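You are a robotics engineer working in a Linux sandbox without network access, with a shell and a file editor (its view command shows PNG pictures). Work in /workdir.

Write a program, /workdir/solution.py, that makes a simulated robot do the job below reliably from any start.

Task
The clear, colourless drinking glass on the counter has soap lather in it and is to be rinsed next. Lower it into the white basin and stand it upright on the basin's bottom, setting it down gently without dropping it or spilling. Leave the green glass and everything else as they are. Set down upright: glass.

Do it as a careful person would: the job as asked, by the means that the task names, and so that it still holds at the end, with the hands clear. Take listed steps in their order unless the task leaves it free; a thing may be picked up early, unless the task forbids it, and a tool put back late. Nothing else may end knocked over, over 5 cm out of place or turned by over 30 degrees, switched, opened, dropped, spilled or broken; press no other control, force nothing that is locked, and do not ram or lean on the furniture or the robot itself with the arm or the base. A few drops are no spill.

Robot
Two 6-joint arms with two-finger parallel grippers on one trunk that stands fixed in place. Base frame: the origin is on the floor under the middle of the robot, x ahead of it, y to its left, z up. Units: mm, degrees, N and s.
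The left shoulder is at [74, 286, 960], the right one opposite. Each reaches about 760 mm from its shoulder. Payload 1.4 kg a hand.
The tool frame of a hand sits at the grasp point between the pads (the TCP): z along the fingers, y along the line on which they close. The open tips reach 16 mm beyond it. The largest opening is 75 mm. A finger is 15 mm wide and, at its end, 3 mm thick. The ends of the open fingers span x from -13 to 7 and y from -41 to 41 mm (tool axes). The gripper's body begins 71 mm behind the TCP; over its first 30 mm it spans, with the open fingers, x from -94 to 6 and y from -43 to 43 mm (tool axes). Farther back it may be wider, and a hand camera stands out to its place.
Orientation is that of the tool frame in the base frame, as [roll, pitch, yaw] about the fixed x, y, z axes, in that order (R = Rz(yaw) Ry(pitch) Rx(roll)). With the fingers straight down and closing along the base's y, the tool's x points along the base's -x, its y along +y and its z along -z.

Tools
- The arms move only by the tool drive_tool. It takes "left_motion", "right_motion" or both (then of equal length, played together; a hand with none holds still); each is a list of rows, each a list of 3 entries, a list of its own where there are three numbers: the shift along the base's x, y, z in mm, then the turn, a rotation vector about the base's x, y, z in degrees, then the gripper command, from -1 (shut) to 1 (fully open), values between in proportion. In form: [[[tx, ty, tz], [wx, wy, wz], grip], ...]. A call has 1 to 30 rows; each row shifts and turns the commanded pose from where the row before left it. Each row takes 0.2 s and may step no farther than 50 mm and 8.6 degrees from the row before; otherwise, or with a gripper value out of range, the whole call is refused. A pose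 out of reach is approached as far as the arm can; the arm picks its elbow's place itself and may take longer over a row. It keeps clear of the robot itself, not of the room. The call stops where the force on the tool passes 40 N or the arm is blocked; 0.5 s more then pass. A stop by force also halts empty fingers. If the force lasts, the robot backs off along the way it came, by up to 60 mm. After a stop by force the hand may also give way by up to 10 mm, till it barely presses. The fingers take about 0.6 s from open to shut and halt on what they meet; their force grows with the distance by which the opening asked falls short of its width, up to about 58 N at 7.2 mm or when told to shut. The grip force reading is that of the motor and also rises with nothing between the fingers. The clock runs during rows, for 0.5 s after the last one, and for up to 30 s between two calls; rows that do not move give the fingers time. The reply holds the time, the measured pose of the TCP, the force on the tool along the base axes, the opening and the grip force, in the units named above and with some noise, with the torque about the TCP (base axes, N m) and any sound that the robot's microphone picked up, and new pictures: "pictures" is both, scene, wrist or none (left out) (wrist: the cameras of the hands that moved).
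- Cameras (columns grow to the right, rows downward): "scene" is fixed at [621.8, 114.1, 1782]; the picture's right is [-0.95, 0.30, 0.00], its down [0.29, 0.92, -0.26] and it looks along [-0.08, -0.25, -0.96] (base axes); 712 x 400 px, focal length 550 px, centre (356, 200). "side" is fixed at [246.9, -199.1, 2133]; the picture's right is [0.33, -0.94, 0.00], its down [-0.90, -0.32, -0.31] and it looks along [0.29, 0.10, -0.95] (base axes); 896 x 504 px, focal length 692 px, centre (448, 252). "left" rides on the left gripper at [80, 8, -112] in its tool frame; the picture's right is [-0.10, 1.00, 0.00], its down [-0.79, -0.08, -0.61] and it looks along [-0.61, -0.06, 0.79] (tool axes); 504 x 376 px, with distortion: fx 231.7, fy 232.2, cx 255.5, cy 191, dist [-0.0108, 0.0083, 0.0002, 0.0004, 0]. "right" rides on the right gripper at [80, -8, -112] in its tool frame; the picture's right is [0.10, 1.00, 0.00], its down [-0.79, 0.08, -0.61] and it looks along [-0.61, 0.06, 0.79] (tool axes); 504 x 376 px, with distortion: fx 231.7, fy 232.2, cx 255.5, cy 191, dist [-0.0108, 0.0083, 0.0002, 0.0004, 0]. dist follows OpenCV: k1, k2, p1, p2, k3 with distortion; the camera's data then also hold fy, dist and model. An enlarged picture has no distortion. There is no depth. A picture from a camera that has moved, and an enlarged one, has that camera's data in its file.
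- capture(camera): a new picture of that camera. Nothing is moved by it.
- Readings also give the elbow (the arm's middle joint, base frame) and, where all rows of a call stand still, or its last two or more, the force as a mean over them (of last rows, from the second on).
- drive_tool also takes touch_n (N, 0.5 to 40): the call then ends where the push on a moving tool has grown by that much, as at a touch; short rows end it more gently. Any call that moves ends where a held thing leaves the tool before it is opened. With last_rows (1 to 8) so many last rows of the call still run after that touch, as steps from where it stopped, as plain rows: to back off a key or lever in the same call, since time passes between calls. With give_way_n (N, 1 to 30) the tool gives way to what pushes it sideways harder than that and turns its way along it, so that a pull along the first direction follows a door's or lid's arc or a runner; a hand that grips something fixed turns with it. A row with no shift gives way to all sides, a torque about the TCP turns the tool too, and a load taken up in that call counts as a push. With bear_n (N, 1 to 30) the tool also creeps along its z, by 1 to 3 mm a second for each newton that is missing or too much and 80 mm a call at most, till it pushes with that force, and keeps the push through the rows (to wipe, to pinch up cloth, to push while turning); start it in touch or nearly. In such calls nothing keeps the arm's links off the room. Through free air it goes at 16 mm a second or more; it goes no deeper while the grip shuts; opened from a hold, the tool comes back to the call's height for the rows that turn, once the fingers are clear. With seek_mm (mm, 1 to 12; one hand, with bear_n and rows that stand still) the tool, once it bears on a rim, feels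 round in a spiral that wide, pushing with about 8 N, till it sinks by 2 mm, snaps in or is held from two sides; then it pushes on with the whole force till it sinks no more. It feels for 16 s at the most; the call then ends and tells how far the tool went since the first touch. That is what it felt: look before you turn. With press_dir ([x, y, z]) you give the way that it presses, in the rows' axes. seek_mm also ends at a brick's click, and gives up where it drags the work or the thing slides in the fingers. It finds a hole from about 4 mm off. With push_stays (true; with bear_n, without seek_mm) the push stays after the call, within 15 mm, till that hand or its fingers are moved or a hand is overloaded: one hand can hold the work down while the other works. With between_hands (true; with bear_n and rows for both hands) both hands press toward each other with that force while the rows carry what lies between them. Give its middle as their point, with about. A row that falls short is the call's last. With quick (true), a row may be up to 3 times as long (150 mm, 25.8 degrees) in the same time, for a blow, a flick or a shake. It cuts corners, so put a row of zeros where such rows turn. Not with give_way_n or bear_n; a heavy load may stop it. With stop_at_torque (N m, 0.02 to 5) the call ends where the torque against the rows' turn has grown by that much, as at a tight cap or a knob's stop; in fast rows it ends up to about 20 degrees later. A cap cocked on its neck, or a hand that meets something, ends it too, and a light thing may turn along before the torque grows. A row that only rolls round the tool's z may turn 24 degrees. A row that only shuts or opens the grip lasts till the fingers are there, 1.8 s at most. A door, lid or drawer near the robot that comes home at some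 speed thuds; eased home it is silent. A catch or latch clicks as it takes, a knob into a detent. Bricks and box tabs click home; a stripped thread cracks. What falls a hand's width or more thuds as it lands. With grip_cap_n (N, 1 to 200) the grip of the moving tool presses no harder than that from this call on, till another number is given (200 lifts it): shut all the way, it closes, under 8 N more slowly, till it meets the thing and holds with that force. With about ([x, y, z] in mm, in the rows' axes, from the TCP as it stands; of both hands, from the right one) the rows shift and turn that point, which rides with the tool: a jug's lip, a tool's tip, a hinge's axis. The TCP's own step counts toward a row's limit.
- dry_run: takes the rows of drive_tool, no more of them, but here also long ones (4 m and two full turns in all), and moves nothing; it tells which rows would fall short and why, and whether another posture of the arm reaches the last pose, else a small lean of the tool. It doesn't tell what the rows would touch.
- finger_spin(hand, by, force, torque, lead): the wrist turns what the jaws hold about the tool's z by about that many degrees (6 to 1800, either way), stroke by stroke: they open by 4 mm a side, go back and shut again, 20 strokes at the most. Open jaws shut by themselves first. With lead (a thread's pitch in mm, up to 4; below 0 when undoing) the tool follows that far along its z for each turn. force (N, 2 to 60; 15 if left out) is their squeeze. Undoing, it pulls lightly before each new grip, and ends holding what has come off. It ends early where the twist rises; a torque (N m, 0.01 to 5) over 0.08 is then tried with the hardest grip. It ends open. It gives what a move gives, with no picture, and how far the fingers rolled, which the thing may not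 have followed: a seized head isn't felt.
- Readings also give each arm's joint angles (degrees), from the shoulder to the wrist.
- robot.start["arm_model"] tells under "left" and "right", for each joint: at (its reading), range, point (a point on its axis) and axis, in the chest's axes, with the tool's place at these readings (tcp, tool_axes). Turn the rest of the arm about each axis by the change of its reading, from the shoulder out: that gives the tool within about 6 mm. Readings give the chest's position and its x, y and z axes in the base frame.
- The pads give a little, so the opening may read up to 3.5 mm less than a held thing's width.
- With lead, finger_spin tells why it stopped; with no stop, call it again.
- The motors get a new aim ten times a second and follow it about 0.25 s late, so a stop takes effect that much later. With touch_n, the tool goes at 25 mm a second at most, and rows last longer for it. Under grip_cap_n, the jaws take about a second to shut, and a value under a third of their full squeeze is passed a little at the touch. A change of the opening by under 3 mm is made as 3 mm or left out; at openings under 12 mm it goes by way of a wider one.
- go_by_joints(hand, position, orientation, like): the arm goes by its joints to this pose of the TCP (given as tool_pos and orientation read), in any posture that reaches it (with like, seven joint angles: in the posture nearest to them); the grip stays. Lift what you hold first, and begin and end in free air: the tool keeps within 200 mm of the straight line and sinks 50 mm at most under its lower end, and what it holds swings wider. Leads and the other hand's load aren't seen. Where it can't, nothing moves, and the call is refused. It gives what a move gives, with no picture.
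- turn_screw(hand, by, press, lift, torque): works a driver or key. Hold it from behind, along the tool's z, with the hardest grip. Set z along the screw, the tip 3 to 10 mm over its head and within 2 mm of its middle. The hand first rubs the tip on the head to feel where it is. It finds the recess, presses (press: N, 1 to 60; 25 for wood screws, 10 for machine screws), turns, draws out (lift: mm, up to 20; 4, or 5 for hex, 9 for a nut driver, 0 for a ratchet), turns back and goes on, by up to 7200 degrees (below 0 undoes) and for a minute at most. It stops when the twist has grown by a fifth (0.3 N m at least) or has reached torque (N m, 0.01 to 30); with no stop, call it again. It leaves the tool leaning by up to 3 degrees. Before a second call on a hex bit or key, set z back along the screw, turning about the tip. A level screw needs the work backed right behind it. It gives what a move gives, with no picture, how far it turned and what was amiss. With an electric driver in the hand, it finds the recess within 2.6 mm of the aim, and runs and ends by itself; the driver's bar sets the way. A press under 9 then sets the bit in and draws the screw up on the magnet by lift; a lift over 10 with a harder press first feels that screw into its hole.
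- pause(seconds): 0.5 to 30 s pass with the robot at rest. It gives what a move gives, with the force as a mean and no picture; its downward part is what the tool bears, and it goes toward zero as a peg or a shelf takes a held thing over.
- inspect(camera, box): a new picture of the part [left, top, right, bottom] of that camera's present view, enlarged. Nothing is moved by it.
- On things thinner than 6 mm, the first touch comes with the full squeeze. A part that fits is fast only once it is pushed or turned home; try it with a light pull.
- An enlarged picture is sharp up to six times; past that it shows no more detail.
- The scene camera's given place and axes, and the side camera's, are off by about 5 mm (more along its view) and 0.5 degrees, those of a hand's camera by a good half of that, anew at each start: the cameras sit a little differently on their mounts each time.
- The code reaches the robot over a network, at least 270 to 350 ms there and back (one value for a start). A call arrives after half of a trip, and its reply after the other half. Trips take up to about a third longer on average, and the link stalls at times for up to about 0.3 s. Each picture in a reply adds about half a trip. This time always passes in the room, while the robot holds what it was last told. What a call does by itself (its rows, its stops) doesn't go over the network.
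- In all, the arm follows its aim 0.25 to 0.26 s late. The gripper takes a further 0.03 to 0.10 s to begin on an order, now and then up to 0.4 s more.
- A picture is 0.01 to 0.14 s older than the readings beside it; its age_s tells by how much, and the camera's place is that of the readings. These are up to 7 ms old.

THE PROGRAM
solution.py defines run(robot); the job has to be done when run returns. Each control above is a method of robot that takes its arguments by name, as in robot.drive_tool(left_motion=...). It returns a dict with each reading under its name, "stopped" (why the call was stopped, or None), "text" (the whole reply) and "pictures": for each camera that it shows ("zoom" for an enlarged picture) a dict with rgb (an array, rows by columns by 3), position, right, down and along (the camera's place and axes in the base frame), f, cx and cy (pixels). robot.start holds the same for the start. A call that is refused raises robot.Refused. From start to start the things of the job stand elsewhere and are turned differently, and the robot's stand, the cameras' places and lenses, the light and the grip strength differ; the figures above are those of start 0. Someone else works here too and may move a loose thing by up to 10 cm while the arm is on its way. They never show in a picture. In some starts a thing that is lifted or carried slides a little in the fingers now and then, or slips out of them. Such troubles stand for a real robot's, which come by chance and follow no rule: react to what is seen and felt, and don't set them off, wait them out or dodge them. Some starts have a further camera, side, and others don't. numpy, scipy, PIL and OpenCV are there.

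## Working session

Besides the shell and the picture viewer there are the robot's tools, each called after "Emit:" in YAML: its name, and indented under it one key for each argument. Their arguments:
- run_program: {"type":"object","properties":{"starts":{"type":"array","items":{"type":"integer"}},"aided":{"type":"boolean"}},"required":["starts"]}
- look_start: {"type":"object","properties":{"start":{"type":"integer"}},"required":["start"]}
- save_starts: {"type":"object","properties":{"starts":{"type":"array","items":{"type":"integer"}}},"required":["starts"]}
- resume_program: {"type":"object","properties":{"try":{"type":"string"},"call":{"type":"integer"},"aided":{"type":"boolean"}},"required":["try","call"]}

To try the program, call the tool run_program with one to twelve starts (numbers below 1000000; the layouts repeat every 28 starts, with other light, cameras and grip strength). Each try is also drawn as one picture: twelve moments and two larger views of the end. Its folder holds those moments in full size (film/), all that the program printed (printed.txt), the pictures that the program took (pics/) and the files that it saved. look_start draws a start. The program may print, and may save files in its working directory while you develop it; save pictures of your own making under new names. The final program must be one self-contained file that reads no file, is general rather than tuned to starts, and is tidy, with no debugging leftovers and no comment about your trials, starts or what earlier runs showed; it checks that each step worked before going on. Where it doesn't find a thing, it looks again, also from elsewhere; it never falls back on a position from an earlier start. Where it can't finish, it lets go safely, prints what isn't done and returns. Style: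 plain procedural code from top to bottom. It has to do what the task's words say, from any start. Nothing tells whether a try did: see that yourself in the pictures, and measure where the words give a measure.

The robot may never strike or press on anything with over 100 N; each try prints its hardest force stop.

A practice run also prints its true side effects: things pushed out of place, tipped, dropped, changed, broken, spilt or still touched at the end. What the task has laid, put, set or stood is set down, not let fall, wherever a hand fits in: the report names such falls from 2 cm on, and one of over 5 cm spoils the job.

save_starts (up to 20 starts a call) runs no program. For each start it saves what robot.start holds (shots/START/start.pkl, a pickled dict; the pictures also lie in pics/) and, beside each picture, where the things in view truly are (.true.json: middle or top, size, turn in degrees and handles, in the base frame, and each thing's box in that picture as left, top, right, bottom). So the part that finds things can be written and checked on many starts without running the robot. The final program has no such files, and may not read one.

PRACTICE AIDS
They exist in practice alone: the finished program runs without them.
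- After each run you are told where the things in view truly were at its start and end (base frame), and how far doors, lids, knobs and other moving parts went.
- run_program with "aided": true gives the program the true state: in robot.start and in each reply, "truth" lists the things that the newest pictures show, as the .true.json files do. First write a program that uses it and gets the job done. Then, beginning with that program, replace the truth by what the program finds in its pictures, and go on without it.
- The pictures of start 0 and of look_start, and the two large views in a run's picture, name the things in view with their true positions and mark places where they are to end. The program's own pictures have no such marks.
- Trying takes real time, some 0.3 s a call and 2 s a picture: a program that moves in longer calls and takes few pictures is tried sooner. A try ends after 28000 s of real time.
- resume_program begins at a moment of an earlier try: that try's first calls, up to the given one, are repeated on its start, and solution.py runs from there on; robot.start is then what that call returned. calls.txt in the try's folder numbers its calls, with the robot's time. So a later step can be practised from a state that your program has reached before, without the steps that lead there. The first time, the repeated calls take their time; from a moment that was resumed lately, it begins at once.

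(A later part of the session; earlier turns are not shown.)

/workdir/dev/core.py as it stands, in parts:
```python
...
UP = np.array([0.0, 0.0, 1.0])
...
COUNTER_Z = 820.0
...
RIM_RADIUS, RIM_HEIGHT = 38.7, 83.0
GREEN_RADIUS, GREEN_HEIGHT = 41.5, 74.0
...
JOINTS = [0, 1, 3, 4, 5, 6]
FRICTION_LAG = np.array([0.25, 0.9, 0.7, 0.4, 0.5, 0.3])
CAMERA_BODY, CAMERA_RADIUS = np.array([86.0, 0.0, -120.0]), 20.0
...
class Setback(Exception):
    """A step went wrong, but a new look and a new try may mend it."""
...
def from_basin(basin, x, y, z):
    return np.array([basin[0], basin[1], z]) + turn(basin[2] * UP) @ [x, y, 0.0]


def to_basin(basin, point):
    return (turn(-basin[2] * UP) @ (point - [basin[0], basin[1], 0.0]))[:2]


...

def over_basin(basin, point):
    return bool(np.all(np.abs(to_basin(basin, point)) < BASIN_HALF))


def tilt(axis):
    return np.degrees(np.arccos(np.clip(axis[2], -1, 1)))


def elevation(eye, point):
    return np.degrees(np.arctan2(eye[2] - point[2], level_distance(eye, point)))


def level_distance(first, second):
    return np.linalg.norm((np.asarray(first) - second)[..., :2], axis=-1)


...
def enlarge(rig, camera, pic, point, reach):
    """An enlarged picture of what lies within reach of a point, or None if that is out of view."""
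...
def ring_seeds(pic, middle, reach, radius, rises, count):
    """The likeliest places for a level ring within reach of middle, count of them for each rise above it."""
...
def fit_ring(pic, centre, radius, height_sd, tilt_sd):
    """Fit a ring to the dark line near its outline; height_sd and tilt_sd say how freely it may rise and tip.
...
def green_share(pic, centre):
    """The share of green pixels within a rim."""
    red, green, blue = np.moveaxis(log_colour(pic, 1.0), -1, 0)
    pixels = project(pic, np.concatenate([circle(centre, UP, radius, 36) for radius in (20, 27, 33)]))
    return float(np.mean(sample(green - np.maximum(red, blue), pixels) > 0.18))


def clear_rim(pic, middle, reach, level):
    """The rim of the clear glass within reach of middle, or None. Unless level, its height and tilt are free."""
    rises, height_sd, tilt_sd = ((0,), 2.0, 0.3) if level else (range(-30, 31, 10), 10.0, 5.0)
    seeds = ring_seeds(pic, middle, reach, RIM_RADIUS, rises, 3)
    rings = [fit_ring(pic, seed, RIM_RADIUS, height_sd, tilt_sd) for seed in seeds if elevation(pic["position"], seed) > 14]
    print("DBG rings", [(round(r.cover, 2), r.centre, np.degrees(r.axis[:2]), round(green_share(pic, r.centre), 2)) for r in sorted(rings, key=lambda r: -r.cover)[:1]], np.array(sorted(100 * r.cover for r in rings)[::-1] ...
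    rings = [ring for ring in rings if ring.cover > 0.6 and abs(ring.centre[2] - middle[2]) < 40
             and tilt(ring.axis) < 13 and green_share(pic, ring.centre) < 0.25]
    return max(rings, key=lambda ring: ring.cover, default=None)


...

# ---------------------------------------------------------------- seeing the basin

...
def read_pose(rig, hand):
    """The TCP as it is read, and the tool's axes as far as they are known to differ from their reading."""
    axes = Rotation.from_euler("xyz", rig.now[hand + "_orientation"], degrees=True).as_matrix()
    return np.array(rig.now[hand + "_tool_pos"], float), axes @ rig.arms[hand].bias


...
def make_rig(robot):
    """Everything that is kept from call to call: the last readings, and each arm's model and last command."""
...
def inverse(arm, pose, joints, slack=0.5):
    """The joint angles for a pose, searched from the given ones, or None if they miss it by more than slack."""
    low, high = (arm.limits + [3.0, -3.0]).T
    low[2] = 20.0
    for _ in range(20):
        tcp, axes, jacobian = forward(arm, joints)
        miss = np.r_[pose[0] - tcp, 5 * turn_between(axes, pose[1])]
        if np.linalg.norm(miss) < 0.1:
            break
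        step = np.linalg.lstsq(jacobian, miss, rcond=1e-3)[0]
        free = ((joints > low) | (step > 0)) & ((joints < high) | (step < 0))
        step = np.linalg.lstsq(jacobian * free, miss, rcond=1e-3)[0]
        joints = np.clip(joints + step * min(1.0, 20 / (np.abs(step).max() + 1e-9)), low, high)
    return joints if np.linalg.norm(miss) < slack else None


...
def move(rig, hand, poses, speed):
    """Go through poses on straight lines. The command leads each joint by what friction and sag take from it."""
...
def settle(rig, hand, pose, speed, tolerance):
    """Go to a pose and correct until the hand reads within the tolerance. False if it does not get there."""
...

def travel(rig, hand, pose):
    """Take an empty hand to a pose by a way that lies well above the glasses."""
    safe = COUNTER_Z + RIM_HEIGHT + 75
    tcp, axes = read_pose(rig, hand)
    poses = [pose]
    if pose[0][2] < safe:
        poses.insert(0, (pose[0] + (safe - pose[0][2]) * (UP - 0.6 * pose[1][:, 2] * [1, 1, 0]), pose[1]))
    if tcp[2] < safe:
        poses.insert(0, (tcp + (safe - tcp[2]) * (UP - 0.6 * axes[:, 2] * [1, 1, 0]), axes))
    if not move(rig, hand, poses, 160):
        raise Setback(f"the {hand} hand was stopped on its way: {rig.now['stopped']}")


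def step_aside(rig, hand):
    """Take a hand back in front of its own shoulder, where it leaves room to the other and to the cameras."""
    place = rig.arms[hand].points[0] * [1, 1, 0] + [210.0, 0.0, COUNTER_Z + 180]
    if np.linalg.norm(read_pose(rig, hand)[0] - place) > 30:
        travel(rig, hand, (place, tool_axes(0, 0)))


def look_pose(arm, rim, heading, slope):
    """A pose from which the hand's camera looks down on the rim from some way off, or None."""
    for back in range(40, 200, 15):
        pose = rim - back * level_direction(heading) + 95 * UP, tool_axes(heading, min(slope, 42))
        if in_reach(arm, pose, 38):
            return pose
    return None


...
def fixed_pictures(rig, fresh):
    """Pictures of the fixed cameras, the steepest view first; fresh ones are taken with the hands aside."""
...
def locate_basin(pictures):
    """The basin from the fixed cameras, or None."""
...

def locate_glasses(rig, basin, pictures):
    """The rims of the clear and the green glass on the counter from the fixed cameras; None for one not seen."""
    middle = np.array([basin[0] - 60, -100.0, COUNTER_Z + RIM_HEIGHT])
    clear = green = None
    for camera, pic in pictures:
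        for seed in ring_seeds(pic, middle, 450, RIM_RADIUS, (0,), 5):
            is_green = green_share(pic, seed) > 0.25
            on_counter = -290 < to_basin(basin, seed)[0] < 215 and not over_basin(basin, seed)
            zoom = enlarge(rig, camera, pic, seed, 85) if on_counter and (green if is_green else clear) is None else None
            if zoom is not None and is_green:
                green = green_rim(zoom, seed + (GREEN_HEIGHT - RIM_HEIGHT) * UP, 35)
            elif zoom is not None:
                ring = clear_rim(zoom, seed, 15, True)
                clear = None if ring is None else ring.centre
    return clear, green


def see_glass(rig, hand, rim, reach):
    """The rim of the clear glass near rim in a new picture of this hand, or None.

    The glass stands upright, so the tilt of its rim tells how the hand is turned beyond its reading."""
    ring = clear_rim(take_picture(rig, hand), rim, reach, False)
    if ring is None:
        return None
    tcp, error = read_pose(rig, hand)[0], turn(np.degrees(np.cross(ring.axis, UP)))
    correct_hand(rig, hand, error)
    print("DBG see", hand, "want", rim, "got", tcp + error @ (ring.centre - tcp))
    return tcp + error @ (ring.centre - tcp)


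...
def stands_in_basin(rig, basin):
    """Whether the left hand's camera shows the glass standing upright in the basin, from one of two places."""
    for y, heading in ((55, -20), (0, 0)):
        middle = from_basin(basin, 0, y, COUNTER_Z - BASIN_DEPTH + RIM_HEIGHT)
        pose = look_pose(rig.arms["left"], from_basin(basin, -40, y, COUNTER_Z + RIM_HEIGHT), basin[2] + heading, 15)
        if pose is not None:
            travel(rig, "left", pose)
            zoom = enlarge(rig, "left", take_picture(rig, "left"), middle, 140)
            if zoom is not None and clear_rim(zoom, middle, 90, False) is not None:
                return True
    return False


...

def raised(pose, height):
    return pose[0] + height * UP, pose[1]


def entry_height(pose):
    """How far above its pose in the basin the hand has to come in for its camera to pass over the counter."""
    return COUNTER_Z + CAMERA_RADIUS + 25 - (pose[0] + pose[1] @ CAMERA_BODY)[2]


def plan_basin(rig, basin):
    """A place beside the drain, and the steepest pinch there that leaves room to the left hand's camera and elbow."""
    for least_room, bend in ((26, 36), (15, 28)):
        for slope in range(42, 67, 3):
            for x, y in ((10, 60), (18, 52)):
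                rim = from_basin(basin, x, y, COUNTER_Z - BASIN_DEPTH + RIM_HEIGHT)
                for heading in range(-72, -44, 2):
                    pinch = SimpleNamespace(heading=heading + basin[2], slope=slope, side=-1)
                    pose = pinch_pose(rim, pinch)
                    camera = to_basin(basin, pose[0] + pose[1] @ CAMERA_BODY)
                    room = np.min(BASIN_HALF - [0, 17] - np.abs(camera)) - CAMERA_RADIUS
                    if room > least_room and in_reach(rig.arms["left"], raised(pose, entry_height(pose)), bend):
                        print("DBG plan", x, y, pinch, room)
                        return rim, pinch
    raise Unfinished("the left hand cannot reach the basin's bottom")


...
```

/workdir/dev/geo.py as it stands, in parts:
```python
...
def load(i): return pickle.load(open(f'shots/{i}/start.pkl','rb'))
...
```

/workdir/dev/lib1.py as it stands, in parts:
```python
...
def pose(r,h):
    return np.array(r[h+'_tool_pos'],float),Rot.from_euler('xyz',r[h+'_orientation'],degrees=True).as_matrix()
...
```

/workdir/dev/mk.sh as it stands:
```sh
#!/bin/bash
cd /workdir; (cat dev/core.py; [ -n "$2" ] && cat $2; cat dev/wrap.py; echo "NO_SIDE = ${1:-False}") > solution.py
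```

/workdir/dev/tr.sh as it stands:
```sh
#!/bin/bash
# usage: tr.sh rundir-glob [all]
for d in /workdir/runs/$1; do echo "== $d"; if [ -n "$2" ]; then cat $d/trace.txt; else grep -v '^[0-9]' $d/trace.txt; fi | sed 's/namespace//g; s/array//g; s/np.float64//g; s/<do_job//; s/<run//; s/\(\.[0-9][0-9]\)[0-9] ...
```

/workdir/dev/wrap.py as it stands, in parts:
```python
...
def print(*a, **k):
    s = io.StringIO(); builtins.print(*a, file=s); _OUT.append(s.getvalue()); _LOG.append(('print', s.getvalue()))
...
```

View /workdir/dev/m.png

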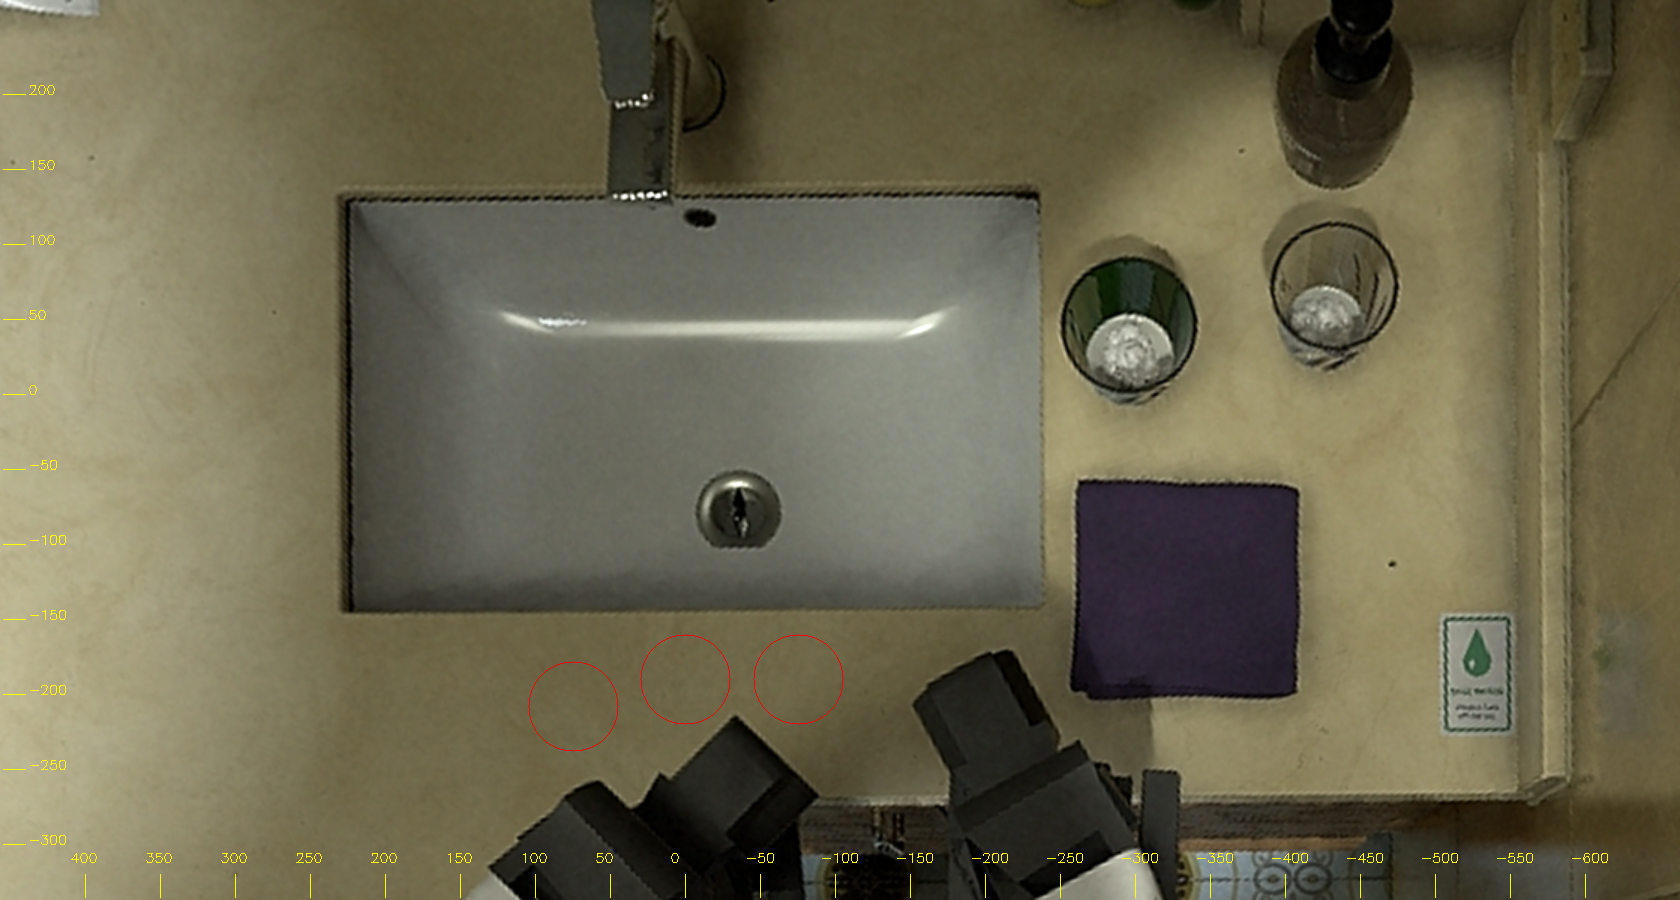

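```bash
cd /workdir && grep -h "DBG see right" runs/014*/trace.txt; grep -c . runs/014_start106/trace.txt; dev/tr.sh 014_start106 all | sed -n 12,60p | cut -c1-130
```

```text
DBG see right want [ 689.7 -368.2  902. ] got [ 689.2 -361.4  906. ]
DBG see right want [ 583.9 -395.8  903.4] got [ 597.  -391.6  889.5]
DBG see right want [ 720.9 -344.1  903.6] got [ 720.3 -343.8  899.3]
DBG see right want [ 665.6 -396.7  905.8] got [ 665.7 -395.1  900.1]
DBG see right want [ 595.6 -398.   902.3] got [ 607.7 -390.8  905.9]
DBG see right want [ 577.3 -398.4  910. ] got [ 567.6 -402.6  926.7]
DBG see right want [ 677.9 -371.7  902.6] got [ 681.7 -364.9  898.2]
DBG see right want [ 695.6 -346.3  898.1] got [ 691.2 -348.5  904.1]
DBG see right want [ 622.1 -429.8  900.1] got [ 627.7 -429.6  912.2]
DBG see right want [ 580.6 -449.1  902.6] got [ 574.1 -454.7  921.2]
DBG see right want [ 692.7 -383.1  904.2] got [ 686.4 -382.5  902.8]
DBG see right want [ 719.6 -346.3  913. ] got [ 718.1 -346.3  901. ]
96
6 t23 l move<travel<step_aside 10 [ 266.1 297.9 1002.4] Fz 2.1 w 0.0 el 104.9 [] 
pinch right (heading=(-6.59), slope=45, side=1)
7 t25 r set_opening<close_in<take_glass 5 [ 302. -252.6 990.4] Fz 0.1 w 44.0 el 98.2 [] 
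8 t28 r move<travel<close_in 12 [ 621.3 -367.2 996.1] Fz -3.4 w 44.0 el 48.3 [] 
9 capture right []
rings [(0.75, ([ 680.2, -368.5, 897.3]), ([0.9, 2.1]), 0)] [74 73 73 73 57 56 54 50 50 50]
see right want [ 677.9 -371.7 902.6] got [ 681.7 -364.9 898.2]
pinch right (heading=(-5.93), slope=45, side=1)
10 t34 r move<settle<close_in 8 [ 687.2 -328.3 934.2] Fz -0.3 w 44.0 el 37.7 [] 
11 capture right []
rings [(0.67, ([ 684.8, -364.1, 900.2]), ([2.9, 0.4]), 0)] [67 61 58 52 47 38 36 33 33 32]
12 t39 r move<settle<take_glass 4 [ 689. -328.1 922.2] Fz 0.4 w 44.0 el 41.9 [] 
13 t41 r move<settle<take_glass 7 [ 687. -328.3 883.7] Fz -0.1 w 44.0 el 49.2 [] 
14 t42 r move<settle<take_glass 3 [ 691.1 -329.7 895.4] Fz -1.4 w 44.0 el 46.6 [] 
15 t44 r move<settle<take_glass 2 [ 687.9 -329. 888.5] Fz -0.6 w 44.0 el 49.4 [] 
16 t48 r set_opening<take_glass<relay 9 [ 688.6 -332.1 891. ] Fz -0.3 w 7.2 el 49.4 [] 
route [([ 683.3, -364.5, 899.2]), ([ 458.9, -139.9, 899.2]), ([458.9, 178.1, 899.2])] 40.0
17 t50 r move<settle<carry 5 [ 683.2 -330.1 914.9] Fz -2.1 w 6.8 el 39.3 [] 
18 t51 r move<settle<carry 3 [ 685.5 -331.7 930.4] Fz -1.7 w 6.8 el 36.4 [] 
19 t55 r move<carry<carry_to_front 18 [ 447.2 -110.5 929.1] Fz -0.6 w 6.8 el 114.9 [] 
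20 t60 r move<carry<carry_to_front 17 [431.2 201. 925.3] Fz -3.5 w 6.8 el 43.3 [] 
21 t61 r move<settle<carry 2 [434.2 199.4 930.6] Fz -2.0 w 6.8 el 38.9 [] 
22 t62 r move<settle<carry 2 [434. 198.8 931.5] Fz -3.6 w 6.8 el 40.8 [] 
23 t64 r move<carry<set_down 4 [434.8 200.1 920.9] Fz 0.2 w 6.8 el 44.3 [] 
24 t65 r lower_to_rest<set_down<relay 3 [434.9 199.9 912.3] Fz -0.7 w 6.8 el 46.6 [] 
25 t67 r lower_to_rest<set_down<relay 3 [434.7 199.5 907.4] Fz -0.6 w 6.8 el 47.9 [] 
26 t68 r lower_to_rest<set_down<relay 3 [434.5 200.1 904.3] Fz 0.2 w 6.8 el 48.8 [] 
27 t70 r lower_to_rest<set_down<relay 3 [435.4 200.1 901.7] Fz -1.1 w 6.8 el 49.4 [] 
28 t71 r lower_to_rest<set_down<relay 3 [434.8 199.5 896.3] Fz -1.1 w 6.8 el 50.7 [] 
29 t72 r lower_to_rest<set_down<relay 3 [435.6 201.3 894.7] Fz 0.8 w 6.8 el 51.4 [] 
30 t74 r lower_to_rest<set_down<relay 3 [435.2 200.8 889.1] Fz 0.0 w 6.8 el 52.9 [] 
31 t75 r lower_to_rest<set_down<relay 3 [436.6 201.7 889.3] Fz 0.2 w 6.8 el 54.1 [] 
32 t77 r lower_to_rest<set_down<relay 3 [437. 202.2 888.9] Fz 2.9 w 6.8 el 55.1 [] 
33 t78 r lower_to_rest<set_down<relay 3 [437.3 202.6 888.3] Fz 2.2 w 6.8 el 56.8 [] 
rest -2.70
34 t80 r let_go<set_down<relay 2 [437.4 202.8 888.3] Fz -1.2 w 6.8 el 56.6 [] 
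35 t83 r set_opening<let_go<set_down 12 [437.5 203.8 890.8] Fz -0.9 w 43.6 el 56.3 [] 
36 t85 r move<let_go<set_down 8 [438.6 204.3 938.1] Fz -2.1 w 43.6 el 44.9 [] 
pinch left (heading=(-47), slope=42, side=-1)
37 t90 r move<travel<step_aside 21 [ 267.8 -299.1 1002.1] Fz 0.9 w 43.6 el 103.5 [] 
pinch left (heading=(-47), slope=42, side=-1)
38 t93 l set_opening<close_in<take_glass 5 [ 264.7 298.2 1001.9] Fz 1.1 w 44.0 el 105.2 [] 
39 t97 l move<travel<close_in 16 [433.1 208. 996. ] Fz -1.2 w 44.0 el 101.4 [] 
40 capture left []
rings [(1, ([462.8, 189.6, 906.9]), ([-1.2, -0.8]), 0)] [99 99 99 78 66 63 58 56 55 53]
see left want [458.9 178.1 903. ] got [460.9 188.3 906.6]
pinch left (heading=(-47), slope=42, side=-1)
41 t102 l move<settle<close_in 6 [436.6 164.1 942.3] Fz 1.1 w 44.0 el 119.9 [] 
42 capture left []
```

```bash
cd /workdir && cat > dev/x2.py <<'EOF'


def run(robot):
    import pickle
    rig = make_rig(robot)
    truth = robot.start["truth"]
    pictures = fixed_pictures(rig, False)
    basin = locate_basin(pictures)
    middle = np.array([basin[0] - 60, -100.0, COUNTER_Z + RIM_HEIGHT])
    data = []
    for camera, pic in pictures:
        for seed in ring_seeds(pic, middle, 450, RIM_RADIUS, (0,), 5):
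            if -290 < to_basin(basin, seed)[0] < 215 and not over_basin(basin, seed):
                zoom = enlarge(rig, camera, pic, seed, 85)
                if zoom is not None:
                    data.append((camera, seed, dict(zoom)))
    pickle.dump((truth, basin, data), open("zooms.pkl", "wb"))
EOF
dev/mk.sh False dev/x2.py
```

```text
(no output)
```

Emit:
run_program:
  starts: [56,57,58,59,60,61,62,63,64,65,66,67]
  aided: true

```text
start 56: the program ran to its end; ended at 6 s after 4 calls; force stops 0; side effects: none; picture: runs/015_start56/film.png
truly, at the start (base frame, mm): glass middle [706.0, -319.0, 862.0], turned 35.0 degrees; basin middle [667.0, 103.0, 719.0], turned -90.0 degrees; microfibre cloth middle [534.0, -227.0, 827.0], its own corners [[467.0, -148.0, 821.0], [465.0, -161.0, 823.0], [461.0, -159.0, 827.0], [472.0, -151.0, 831.0]], 27% lying open; notice card middle [477.0, -420.0, 820.0], turned -90.0 degrees; glass middle [686.0, -191.0, 857.0], turned -80.0 degrees; drain stopper middle [628.0, 102.0, 669.0], turned to 90.0 degrees (shut 0.0, open 90.0)
truly, at the end (base frame, mm): glass middle [706.0, -319.0, 862.0], turned 35.0 degrees; basin middle [667.0, 103.0, 719.0], turned -90.0 degrees; microfibre cloth middle [534.0, -227.0, 827.0], its own corners [[467.0, -148.0, 821.0], [465.0, -161.0, 823.0], [461.0, -159.0, 827.0], [472.0, -151.0, 831.0]], 27% lying open; notice card middle [477.0, -420.0, 820.0], turned -90.0 degrees; glass middle [686.0, -191.0, 857.0], turned -80.0 degrees; drain stopper middle [628.0, 102.0, 669.0], turned to 90.0 degrees (shut 0.0, open 90.0)
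truly, parts that move: drain stopper turns from 0 (shut) to 90 (open) degrees: 90 at the start, 90 to 90 on the way, 90 at the end

start 57: the program ran to its end; ended at 6 s after 5 calls; force stops 0; side effects: none; picture: runs/015_start57/film.png
truly, at the start (base frame, mm): glass middle [670.0, -399.0, 862.0], turned -117.0 degrees; basin middle [667.0, 103.0, 719.0], turned -90.0 degrees; microfibre cloth middle [534.0, -227.0, 827.0], its own corners [[467.0, -148.0, 821.0], [465.0, -161.0, 823.0], [461.0, -159.0, 827.0], [472.0, -151.0, 831.0]], 27% lying open; notice card middle [477.0, -420.0, 820.0], turned -90.0 degrees; glass middle [686.0, -170.0, 857.0], turned -80.0 degrees
truly, at the end (base frame, mm): glass middle [670.0, -399.0, 862.0], turned -117.0 degrees; basin middle [667.0, 103.0, 719.0], turned -90.0 degrees; microfibre cloth middle [534.0, -227.0, 827.0], its own corners [[467.0, -148.0, 821.0], [465.0, -161.0, 823.0], [461.0, -159.0, 827.0], [472.0, -151.0, 831.0]], 27% lying open; notice card middle [477.0, -420.0, 820.0], turned -90.0 degrees; glass middle [686.0, -170.0, 857.0], turned -80.0 degrees

start 58: the program ran to its end; ended at 5 s after 4 calls; force stops 0; side effects: none; picture: runs/015_start58/film.png
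truly, at the start (base frame, mm): glass middle [581.0, -448.0, 862.0], turned -79.0 degrees; basin middle [667.0, 53.0, 719.0], turned -90.0 degrees; microfibre cloth middle [534.0, -277.0, 827.0], its own corners [[467.0, -198.0, 821.0], [465.0, -211.0, 823.0], [461.0, -209.0, 827.0], [472.0, -201.0, 831.0]], 27% lying open; notice card middle [477.0, -470.0, 820.0], turned -90.0 degrees; glass middle [686.0, -241.0, 857.0], turned -80.0 degrees
truly, at the end (base frame, mm): glass middle [581.0, -448.0, 862.0], turned -79.0 degrees; basin middle [667.0, 53.0, 719.0], turned -90.0 degrees; microfibre cloth middle [534.0, -277.0, 827.0], its own corners [[467.0, -198.0, 821.0], [465.0, -211.0, 823.0], [461.0, -209.0, 827.0], [472.0, -201.0, 831.0]], 27% lying open; notice card middle [477.0, -470.0, 820.0], turned -90.0 degrees; glass middle [686.0, -241.0, 857.0], turned -80.0 degrees

start 59: the program ran to its end; ended at 7 s after 7 calls; force stops 0; side effects: none; picture: runs/015_start59/film.png
truly, at the start (base frame, mm): glass middle [690.0, -335.0, 862.0], turned 129.0 degrees; basin middle [667.0, 103.0, 719.0], turned -90.0 degrees; microfibre cloth middle [534.0, -227.0, 827.0], its own corners [[467.0, -148.0, 821.0], [465.0, -161.0, 823.0], [461.0, -159.0, 827.0], [472.0, -151.0, 831.0]], 27% lying open; notice card middle [477.0, -420.0, 820.0], turned -90.0 degrees; glass middle [686.0, -175.0, 857.0], turned -80.0 degrees
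truly, at the end (base frame, mm): glass middle [690.0, -335.0, 862.0], turned 129.0 degrees; basin middle [667.0, 103.0, 719.0], turned -90.0 degrees; microfibre cloth middle [534.0, -227.0, 827.0], its own corners [[467.0, -148.0, 821.0], [465.0, -161.0, 823.0], [461.0, -159.0, 827.0], [472.0, -151.0, 831.0]], 27% lying open; notice card middle [477.0, -420.0, 820.0], turned -90.0 degrees; glass middle [686.0, -175.0, 857.0], turned -80.0 degrees

start 60: the program ran to its end; ended at 6 s after 5 calls; force stops 0; side effects: none; picture: runs/015_start60/film.png
truly, at the start (base frame, mm): glass middle [593.0, -364.0, 862.0], turned 106.0 degrees; basin middle [667.0, 103.0, 719.0], turned -90.0 degrees; microfibre cloth middle [534.0, -227.0, 827.0], its own corners [[467.0, -148.0, 821.0], [465.0, -161.0, 823.0], [461.0, -159.0, 827.0], [472.0, -151.0, 831.0]], 27% lying open; notice card middle [477.0, -420.0, 820.0], turned -90.0 degrees; glass middle [686.0, -191.0, 857.0], turned -80.0 degrees
truly, at the end (base frame, mm): glass middle [593.0, -364.0, 862.0], turned 106.0 degrees; basin middle [667.0, 103.0, 719.0], turned -90.0 degrees; microfibre cloth middle [534.0, -227.0, 827.0], its own corners [[467.0, -148.0, 821.0], [465.0, -161.0, 823.0], [461.0, -159.0, 827.0], [472.0, -151.0, 831.0]], 27% lying open; notice card middle [477.0, -420.0, 820.0], turned -90.0 degrees; glass middle [686.0, -191.0, 857.0], turned -80.0 degrees

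start 61: the program ran to its end; ended at 7 s after 6 calls; force stops 0; side effects: none; picture: runs/015_start61/film.png
truly, at the start (base frame, mm): glass middle [674.0, -388.0, 862.0], turned 160.0 degrees; basin middle [667.0, 53.0, 719.0], turned -90.0 degrees; microfibre cloth middle [534.0, -277.0, 827.0], its own corners [[467.0, -198.0, 821.0], [465.0, -211.0, 823.0], [461.0, -209.0, 827.0], [472.0, -201.0, 831.0]], 27% lying open; notice card middle [477.0, -470.0, 820.0], turned -90.0 degrees; glass middle [686.0, -241.0, 857.0], turned -80.0 degrees
truly, at the end (base frame, mm): glass middle [674.0, -388.0, 862.0], turned 160.0 degrees; basin middle [667.0, 53.0, 719.0], turned -90.0 degrees; microfibre cloth middle [534.0, -277.0, 827.0], its own corners [[467.0, -198.0, 821.0], [465.0, -211.0, 823.0], [461.0, -209.0, 827.0], [472.0, -201.0, 831.0]], 27% lying open; notice card middle [477.0, -470.0, 820.0], turned -90.0 degrees; glass middle [686.0, -241.0, 857.0], turned -80.0 degrees

start 62: the program ran to its end; ended at 6 s after 4 calls; force stops 0; side effects: none; picture: runs/015_start62/film.png
truly, at the start (base frame, mm): glass middle [633.0, -399.0, 862.0], turned 172.0 degrees; basin middle [667.0, 103.0, 719.0], turned -90.0 degrees; microfibre cloth middle [534.0, -227.0, 827.0], its own corners [[467.0, -148.0, 821.0], [465.0, -161.0, 823.0], [461.0, -159.0, 827.0], [472.0, -151.0, 831.0]], 27% lying open; notice card middle [477.0, -420.0, 820.0], turned -90.0 degrees; glass middle [686.0, -191.0, 857.0], turned -80.0 degrees
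truly, at the end (base frame, mm): glass middle [633.0, -399.0, 862.0], turned 172.0 degrees; basin middle [667.0, 103.0, 719.0], turned -90.0 degrees; microfibre cloth middle [534.0, -227.0, 827.0], its own corners [[467.0, -148.0, 821.0], [465.0, -161.0, 823.0], [461.0, -159.0, 827.0], [472.0, -151.0, 831.0]], 27% lying open; notice card middle [477.0, -420.0, 820.0], turned -90.0 degrees; glass middle [686.0, -191.0, 857.0], turned -80.0 degrees

start 63: the program ran to its end; ended at 6 s after 5 calls; force stops 0; side effects: none; picture: runs/015_start63/film.png
truly, at the start (base frame, mm): glass middle [702.0, -357.0, 862.0], turned 35.0 degrees; basin middle [667.0, 103.0, 719.0], turned -90.0 degrees; microfibre cloth middle [534.0, -227.0, 827.0], its own corners [[467.0, -148.0, 821.0], [465.0, -161.0, 823.0], [461.0, -159.0, 827.0], [472.0, -151.0, 831.0]], 27% lying open; notice card middle [477.0, -420.0, 820.0], turned -90.0 degrees; glass middle [686.0, -167.0, 857.0], turned -80.0 degrees
truly, at the end (base frame, mm): glass middle [702.0, -357.0, 862.0], turned 35.0 degrees; basin middle [667.0, 103.0, 719.0], turned -90.0 degrees; microfibre cloth middle [534.0, -227.0, 827.0], its own corners [[467.0, -148.0, 821.0], [465.0, -161.0, 823.0], [461.0, -159.0, 827.0], [472.0, -151.0, 831.0]], 27% lying open; notice card middle [477.0, -420.0, 820.0], turned -90.0 degrees; glass middle [686.0, -167.0, 857.0], turned -80.0 degrees

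start 64: the program ran to its end; ended at 6 s after 4 calls; force stops 0; side effects: none; picture: runs/015_start64/film.png
truly, at the start (base frame, mm): glass middle [698.0, -329.0, 862.0], turned -130.0 degrees; basin middle [667.0, 103.0, 719.0], turned -90.0 degrees; microfibre cloth middle [534.0, -227.0, 827.0], its own corners [[467.0, -148.0, 821.0], [465.0, -161.0, 823.0], [461.0, -159.0, 827.0], [472.0, -151.0, 831.0]], 27% lying open; notice card middle [477.0, -420.0, 820.0], turned -90.0 degrees; glass middle [686.0, -166.0, 857.0], turned -80.0 degrees
truly, at the end (base frame, mm): glass middle [698.0, -329.0, 862.0], turned -130.0 degrees; basin middle [667.0, 103.0, 719.0], turned -90.0 degrees; microfibre cloth middle [534.0, -227.0, 827.0], its own corners [[467.0, -148.0, 821.0], [465.0, -161.0, 823.0], [461.0, -159.0, 827.0], [472.0, -151.0, 831.0]], 27% lying open; notice card middle [477.0, -420.0, 820.0], turned -90.0 degrees; glass middle [686.0, -166.0, 857.0], turned -80.0 degrees

start 65: the program ran to its end; ended at 7 s after 6 calls; force stops 0; side effects: none; picture: runs/015_start65/film.png
truly, at the start (base frame, mm): glass middle [593.0, -377.0, 862.0], turned 101.0 degrees; basin middle [667.0, 103.0, 719.0], turned -90.0 degrees; microfibre cloth middle [534.0, -227.0, 827.0], its own corners [[467.0, -148.0, 821.0], [465.0, -161.0, 823.0], [461.0, -159.0, 827.0], [472.0, -151.0, 831.0]], 27% lying open; notice card middle [477.0, -420.0, 820.0], turned -90.0 degrees; glass middle [686.0, -191.0, 857.0], turned -80.0 degrees
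truly, at the end (base frame, mm): glass middle [593.0, -377.0, 862.0], turned 101.0 degrees; basin middle [667.0, 103.0, 719.0], turned -90.0 degrees; microfibre cloth middle [534.0, -227.0, 827.0], its own corners [[467.0, -148.0, 821.0], [465.0, -161.0, 823.0], [461.0, -159.0, 827.0], [472.0, -151.0, 831.0]], 27% lying open; notice card middle [477.0, -420.0, 820.0], turned -90.0 degrees; glass middle [686.0, -191.0, 857.0], turned -80.0 degrees

start 66: the program ran to its end; ended at 6 s after 4 calls; force stops 0; side effects: none; picture: runs/015_start66/film.png
truly, at the start (base frame, mm): glass middle [674.0, -334.0, 862.0], turned 126.0 degrees; basin middle [667.0, 103.0, 719.0], turned -90.0 degrees; microfibre cloth middle [534.0, -227.0, 827.0], its own corners [[467.0, -148.0, 821.0], [465.0, -161.0, 823.0], [461.0, -159.0, 827.0], [472.0, -151.0, 831.0]], 27% lying open; notice card middle [477.0, -420.0, 820.0], turned -90.0 degrees; glass middle [686.0, -168.0, 857.0], turned -80.0 degrees
truly, at the end (base frame, mm): glass middle [674.0, -334.0, 862.0], turned 126.0 degrees; basin middle [667.0, 103.0, 719.0], turned -90.0 degrees; microfibre cloth middle [534.0, -227.0, 827.0], its own corners [[467.0, -148.0, 821.0], [465.0, -161.0, 823.0], [461.0, -159.0, 827.0], [472.0, -151.0, 831.0]], 27% lying open; notice card middle [477.0, -420.0, 820.0], turned -90.0 degrees; glass middle [686.0, -168.0, 857.0], turned -80.0 degrees

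start 67: the program ran to its end; ended at 7 s after 5 calls; force stops 0; side effects: none; picture: runs/015_start67/film.png
truly, at the start (base frame, mm): glass middle [666.0, -378.0, 862.0], turned 0.0 degrees; basin middle [667.0, 53.0, 719.0], turned -90.0 degrees; microfibre cloth middle [534.0, -277.0, 827.0], its own corners [[467.0, -198.0, 821.0], [465.0, -211.0, 823.0], [461.0, -209.0, 827.0], [472.0, -201.0, 831.0]], 27% lying open; notice card middle [477.0, -470.0, 820.0], turned -90.0 degrees; glass middle [686.0, -228.0, 857.0], turned -80.0 degrees
truly, at the end (base frame, mm): glass middle [666.0, -378.0, 862.0], turned 0.0 degrees; basin middle [667.0, 53.0, 719.0], turned -90.0 degrees; microfibre cloth middle [534.0, -277.0, 827.0], its own corners [[467.0, -198.0, 821.0], [465.0, -211.0, 823.0], [461.0, -209.0, 827.0], [472.0, -201.0, 831.0]], 27% lying open; notice card middle [477.0, -470.0, 820.0], turned -90.0 degrees; glass middle [686.0, -228.0, 857.0], turned -80.0 degrees
```

```bash
cd /workdir && cat > dev/zc.py <<'EOF'
import sys,glob,pickle; sys.path.insert(0,'dev')
import core as c, numpy as np
np.set_printoptions(precision=0,suppress=True,linewidth=220)
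c.print=lambda *a:None
def best(zoom,mid,reach,R):
    return max((c.fit_ring(zoom,s,R,2.0,0.3) for s in c.ring_seeds(zoom,mid,reach,R,(0,),3)),key=lambda r:r.cover)
rows=[]
for d in sorted(glob.glob('runs/015*')):
    truth,basin,data=pickle.load(open(d+'/zooms.pkl','rb'))
    G=[np.array(t['centre']) for t in truth if t['name']=='glass']; G.sort(key=lambda g:-g[2])
    for cam,seed,zoom in data:
        dist=[c.level_distance(seed,g) for g in G]
        kind='C' if dist[0]<45 else 'G' if len(G)>1 and dist[1]<60 else '-'
        a=best(zoom,seed,15,c.RIM_RADIUS); b=best(zoom,seed-9*c.UP,35,c.GREEN_RADIUS)
        rows.append(f"{kind} {d[-2:]} {cam[:2]} el{c.elevation(zoom['position'],seed):.0f} D{np.linalg.norm(zoom['position']-seed):.0f} | clear {a.cover:.2f} dz{a.centre[2]-903:.0f} t{c.tilt(a.axis):.0f} g{c.green_share(zoom,a.centre):.2f} | green {b.cover:.2f} dz{b.centre[2]-894:.0f} t{c.tilt(b.axis):.0f} g{c.green_share(zoom,b.centre):.2f} err{min(c.level_distance(b.centre if kind=='G' else a.centre,g) for g in G):.0f}")
print('\n'.join(sorted(rows)))
EOF
python3 dev/zc.py
```

```text
- 57 sc el23 D969 | clear 0.45 dz-6 t2 g0.00 | green 0.43 dz-35 t3 g0.00 err189
- 59 sc el27 D1259 | clear 0.26 dz-0 t4 g0.00 | green 0.36 dz0 t5 g0.00 err277
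- 59 si el74 D886 | clear 0.30 dz15 t0 g0.00 | green 0.30 dz-35 t0 g0.00 err303
- 60 si el67 D1279 | clear 0.27 dz0 t6 g0.00 | green 0.28 dz0 t11 g0.00 err115
- 61 sc el25 D1333 | clear 0.35 dz-1 t0 g0.00 | green 0.37 dz6 t4 g0.00 err161
- 61 sc el30 D1105 | clear 0.40 dz-38 t3 g0.00 | green 0.35 dz0 t3 g0.00 err195
- 63 si el69 D964 | clear 0.52 dz-35 t7 g0.00 | green 0.43 dz-0 t4 g0.00 err336
- 65 si el63 D975 | clear 0.34 dz-0 t8 g0.00 | green 0.33 dz-0 t2 g0.00 err330
- 65 si el75 D901 | clear 0.39 dz-1 t0 g0.00 | green 0.31 dz-9 t0 g0.00 err256
- 66 si el51 D1092 | clear 0.31 dz-0 t0 g0.00 | green 0.28 dz-0 t1 g0.00 err305
- 67 sc el22 D1074 | clear 0.35 dz-11 t5 g0.00 | green 0.37 dz0 t1 g0.00 err286
C 56 sc el68 D969 | clear 1.00 dz-3 t0 g0.00 | green 0.66 dz-0 t20 g0.00 err7
C 56 si el33 D1065 | clear 0.92 dz2 t1 g0.00 | green 0.92 dz-31 t1 g0.00 err7
C 57 sc el20 D1129 | clear 0.85 dz18 t1 g0.00 | green 0.85 dz1 t1 g0.00 err23
C 57 si el81 D938 | clear 1.00 dz-5 t0 g0.00 | green 1.00 dz-63 t0 g0.00 err3
C 58 sc el21 D1454 | clear 0.86 dz-1 t0 g0.00 | green 0.86 dz-30 t0 g0.00 err9
C 58 si el75 D934 | clear 1.00 dz-1 t0 g0.00 | green 1.00 dz-59 t0 g0.00 err6
C 59 sc el23 D1452 | clear 0.80 dz1 t1 g0.00 | green 0.80 dz-31 t1 g0.00 err15
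C 59 sc el23 D1462 | clear 0.80 dz-0 t1 g0.00 | green 0.80 dz-33 t1 g0.00 err13
C 59 si el55 D1038 | clear 1.00 dz1 t0 g0.00 | green 1.00 dz-51 t0 g0.00 err4
C 60 sc el79 D863 | clear 1.00 dz-1 t0 g0.00 | green 1.00 dz-54 t0 g0.00 err13
C 60 si el63 D1325 | clear 1.00 dz1 t1 g0.00 | green 1.00 dz-68 t0 g0.00 err8
C 61 sc el23 D1429 | clear 0.82 dz13 t0 g0.00 | green 0.82 dz-17 t0 g0.00 err7
C 61 si el65 D1331 | clear 1.00 dz-3 t0 g0.00 | green 0.75 dz-33 t22 g0.00 err5
C 62 sc el55 D1056 | clear 1.00 dz-7 t0 g0.00 | green 1.00 dz-60 t0 g0.00 err8
C 62 si el72 D1299 | clear 1.00 dz-2 t0 g0.00 | green 0.82 dz-67 t3 g0.00 err6
C 63 sc el23 D1433 | clear 0.85 dz6 t0 g0.00 | green 0.85 dz-25 t0 g0.00 err20
C 63 si el82 D907 | clear 1.00 dz-3 t0 g0.00 | green 1.00 dz-59 t0 g0.00 err1
C 64 sc el81 D915 | clear 1.00 dz-1 t0 g0.00 | green 1.00 dz-58 t0 g0.00 err7
C 64 si el44 D1068 | clear 1.00 dz8 t1 g0.00 | green 1.00 dz-34 t1 g0.00 err6
C 65 sc el22 D1452 | clear 0.85 dz3 t0 g0.00 | green 0.85 dz-27 t0 g0.00 err4
C 65 si el84 D874 | clear 1.00 dz-4 t0 g0.00 | green 1.00 dz-58 t0 g0.00 err6
C 66 sc el23 D1053 | clear 0.79 dz-15 t1 g0.00 | green 0.80 dz-36 t1 g0.00 err2
C 66 si el57 D1007 | clear 1.00 dz0 t0 g0.00 | green 1.00 dz-52 t0 g0.00 err8
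C 67 sc el22 D1097 | clear 0.79 dz-1 t1 g0.00 | green 0.79 dz-22 t1 g0.00 err15
C 67 si el61 D1001 | clear 1.00 dz-1 t0 g0.00 | green 1.00 dz-57 t0 g0.00 err1
G 56 sc el72 D945 | clear 0.69 dz6 t16 g0.18 | green 0.96 dz-0 t0 g0.22 err6
G 56 si el38 D944 | clear 0.69 dz36 t1 g0.97 | green 0.70 dz5 t1 g0.96 err2
G 57 sc el26 D876 | clear 0.56 dz32 t1 g1.00 | green 0.60 dz16 t1 g1.00 err24
G 57 si el81 D937 | clear 0.67 dz46 t16 g0.24 | green 0.96 dz-1 t0 g0.14 err3
G 58 sc el25 D1239 | clear 0.65 dz26 t0 g1.00 | green 0.66 dz-0 t1 g1.00 err15
G 58 si el84 D908 | clear 0.61 dz32 t18 g0.10 | green 0.97 dz2 t0 g0.06 err6
G 59 sc el26 D1308 | clear 0.66 dz36 t2 g0.98 | green 0.66 dz5 t2 g0.99 err24
G 59 si el59 D991 | clear 0.65 dz12 t7 g0.55 | green 0.82 dz3 t0 g0.60 err4
G 60 sc el85 D851 | clear 1.00 dz51 t0 g0.04 | green 1.00 dz2 t0 g0.02 err10
G 60 si el62 D1332 | clear 0.64 dz-28 t9 g0.50 | green 0.89 dz12 t0 g0.53 err3
G 61 sc el26 D1265 | clear 0.69 dz42 t1 g0.90 | green 0.68 dz14 t1 g0.87 err11
G 61 si el66 D1322 | clear 0.97 dz78 t3 g0.29 | green 0.94 dz0 t0 g0.39 err7
G 62 sc el64 D959 | clear 0.84 dz44 t0 g0.50 | green 0.85 dz-5 t0 g0.57 err5
G 62 si el69 D1320 | clear 0.95 dz79 t0 g0.33 | green 0.95 dz2 t0 g0.37 err4
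G 63 sc el27 D1231 | clear 0.69 dz34 t0 g0.94 | green 0.68 dz6 t0 g0.94 err21
G 63 si el85 D901 | clear 1.00 dz53 t0 g0.15 | green 1.00 dz0 t0 g0.14 err1
G 64 sc el81 D915 | clear 0.72 dz51 t17 g0.07 | green 0.96 dz4 t0 g0.05 err6
G 64 si el51 D952 | clear 0.88 dz50 t1 g0.79 | green 0.90 dz10 t0 g0.81 err7
G 65 sc el25 D1276 | clear 0.68 dz33 t1 g1.00 | green 0.67 dz5 t1 g1.00 err11
G 65 si el82 D877 | clear 0.96 dz56 t4 g0.13 | green 0.96 dz4 t0 g0.07 err6
G 66 si el59 D989 | clear 0.87 dz53 t0 g0.56 | green 0.89 dz4 t0 g0.62 err7
G 67 sc el25 D969 | clear 0.71 dz20 t2 g1.00 | green 0.71 dz0 t2 g1.00 err17
G 67 si el68 D950 | clear 0.97 dz53 t0 g0.52 | green 0.97 dz1 t0 g0.52 err0
```

```bash
cd /workdir && python3 - <<'EOF'
s=open('dev/core.py').read()
def between(a,b,new):
    global s
    i=s.index(a); j=s.index(b,i)
    s=s[:i]+new+s[j:]
def sub(a,b):
    global s
    assert s.count(a)==1,(a,s.count(a))
    s=s.replace(a,b)

between('def clear_rim(','# ---------------------------------------------------------------- seeing the basin','''def find_rings(pic, middle, reach, radius, level):
    """The rings of that radius within reach of middle, the best first. Unless level, their height and tilt are free."""
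    rises, height_sd, tilt_sd = ((0,), 2.0, 0.3) if level else (range(-30, 31, 10), 10.0, 5.0)
    most_rise, most_tilt = (25, 4) if level else (40, 13)
    seeds = [seed for seed in ring_seeds(pic, middle, reach, radius, rises, 3) if elevation(pic["position"], seed) > 14]
    rings = sorted((fit_ring(pic, seed, radius, height_sd, tilt_sd) for seed in seeds), key=lambda ring: -ring.cover)
    print("DBG rings", [(round(r.cover, 2), r.centre, np.degrees(r.axis[:2]), round(green_share(pic, r.centre), 2)) for r in rings[:1]], radius, np.array([100 * r.cover for r in rings[:10]]).astype(int))
    return [ring for ring in rings
            if ring.cover > 0.58 and abs(ring.centre[2] - middle[2]) < most_rise and tilt(ring.axis) < most_tilt]


def clear_rim(pic, middle, reach, level):
    """The rim of the clear glass within reach of middle, or None.

    The green glass is told from it by its colour, and from straight above, where it shows little, by its width."""
    rings = find_rings(pic, middle, reach, RIM_RADIUS, level)
    return next((ring for ring in rings if green_share(pic, ring.centre) < 0.25), None)


''')
sub("low[2] = 20.0","low[2] = LEAST_BEND")
sub("FRICTION_LAG = ","LEAST_BEND = 26.0  # a straighter elbow makes the arm unsteady\nFRICTION_LAG = ")
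between('def travel(','def step_aside(','''def entry_height(pose):
    """How far above a pose the hand has to be for its camera to pass over the counter."""
    return COUNTER_Z + CAMERA_RADIUS + 25 - (pose[0] + pose[1] @ CAMERA_BODY)[2]


def travel(rig, hand, pose):
    """Take an empty hand to a pose by a way that lies well above the glasses. Out of the basin it rises straight up."""
    def above(low):
        rise = COUNTER_Z + RIM_HEIGHT + 75 - low[0][2]
        return [(low[0] + rise * (UP - 0.6 * low[1][:, 2] * [1, 1, 0]), low[1])] if rise > 0 else []

    start = read_pose(rig, hand)
    if entry_height(start) > 5:
        start = raised(start, entry_height(start))
        settle(rig, hand, start, 60, 10.0)
    if not move(rig, hand, above(start) + above(pose) + [pose], 160):
        raise Setback(f"the {hand} hand was stopped on its way: {rig.now['stopped']}")


''')
between('def raised(','def plan_basin(','')
sub('def over_basin(','''def raised(pose, height):
    return pose[0] + height * UP, pose[1]


def over_basin(''')
sub("for back in range(40, 200, 15):\n        pose = rim","for back in range(40, 300, 15):\n        pose = rim")
between('def locate_glasses(','def see_glass(','''def locate_glasses(rig, basin, pictures):
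    """The rims of the clear and the green glass on the counter from the fixed cameras; None for one not seen."""
    middle = np.array([basin[0] - 60, -100.0, COUNTER_Z + RIM_HEIGHT])
    clear, green = [], []
    for camera, pic in pictures:
        for seed in ring_seeds(pic, middle, 450, RIM_RADIUS, (0,), 5):
            on_counter = -290 < to_basin(basin, seed)[0] < 215 and not over_basin(basin, seed)
            zoom = enlarge(rig, camera, pic, seed, 85) if on_counter and not (clear and green) else None
            ring = None if zoom is None else clear_rim(zoom, seed, 15, True)
            if ring is not None:
                clear.append(ring)
            elif zoom is not None:
                green += find_rings(zoom, seed + (GREEN_HEIGHT - RIM_HEIGHT) * UP, 35, GREEN_RADIUS, True)
    return [rings[0].centre if rings else None for rings in (clear, green)]


''')
sub("from_basin(basin, -40, y, COUNTER_Z + RIM_HEIGHT), basin[2] + heading, 15)","from_basin(basin, -40, y, COUNTER_Z + RIM_HEIGHT), basin[2] + heading, 20)")
open('dev/core.py','w').write(s)
EOF
sed -n '/^# -* planning/,$p' dev/core.py | head -20
```

```text
# ---------------------------------------------------------------- planning

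def pinch_pose(rim, pinch):
    """The pose of a hand that pinches the wall on its left (side 1) or right (side -1)."""
    ahead, left = level_direction(pinch.heading), level_direction(pinch.heading + 90)
    tcp = rim + pinch.side * PINCH_RADIUS * left + 2.0 * ahead - PINCH_DEPTH * UP
    return tcp, tool_axes(pinch.heading, pinch.slope, -pinch.side * WALL_TAPER)


def plan_basin(rig, basin):
    """A place beside the drain, and the steepest pinch there that leaves room to the left hand's camera and elbow."""
    for least_room, bend in ((26, 36), (15, 28)):
        for slope in range(42, 67, 3):
            for x, y in ((10, 60), (18, 52)):
                rim = from_basin(basin, x, y, COUNTER_Z - BASIN_DEPTH + RIM_HEIGHT)
                for heading in range(-72, -44, 2):
                    pinch = SimpleNamespace(heading=heading + basin[2], slope=slope, side=-1)
                    pose = pinch_pose(rim, pinch)
                    camera = to_basin(basin, pose[0] + pose[1] @ CAMERA_BODY)
                    room = np.min(BASIN_HALF - [0, 17] - np.abs(camera)) - CAMERA_RADIUS
```

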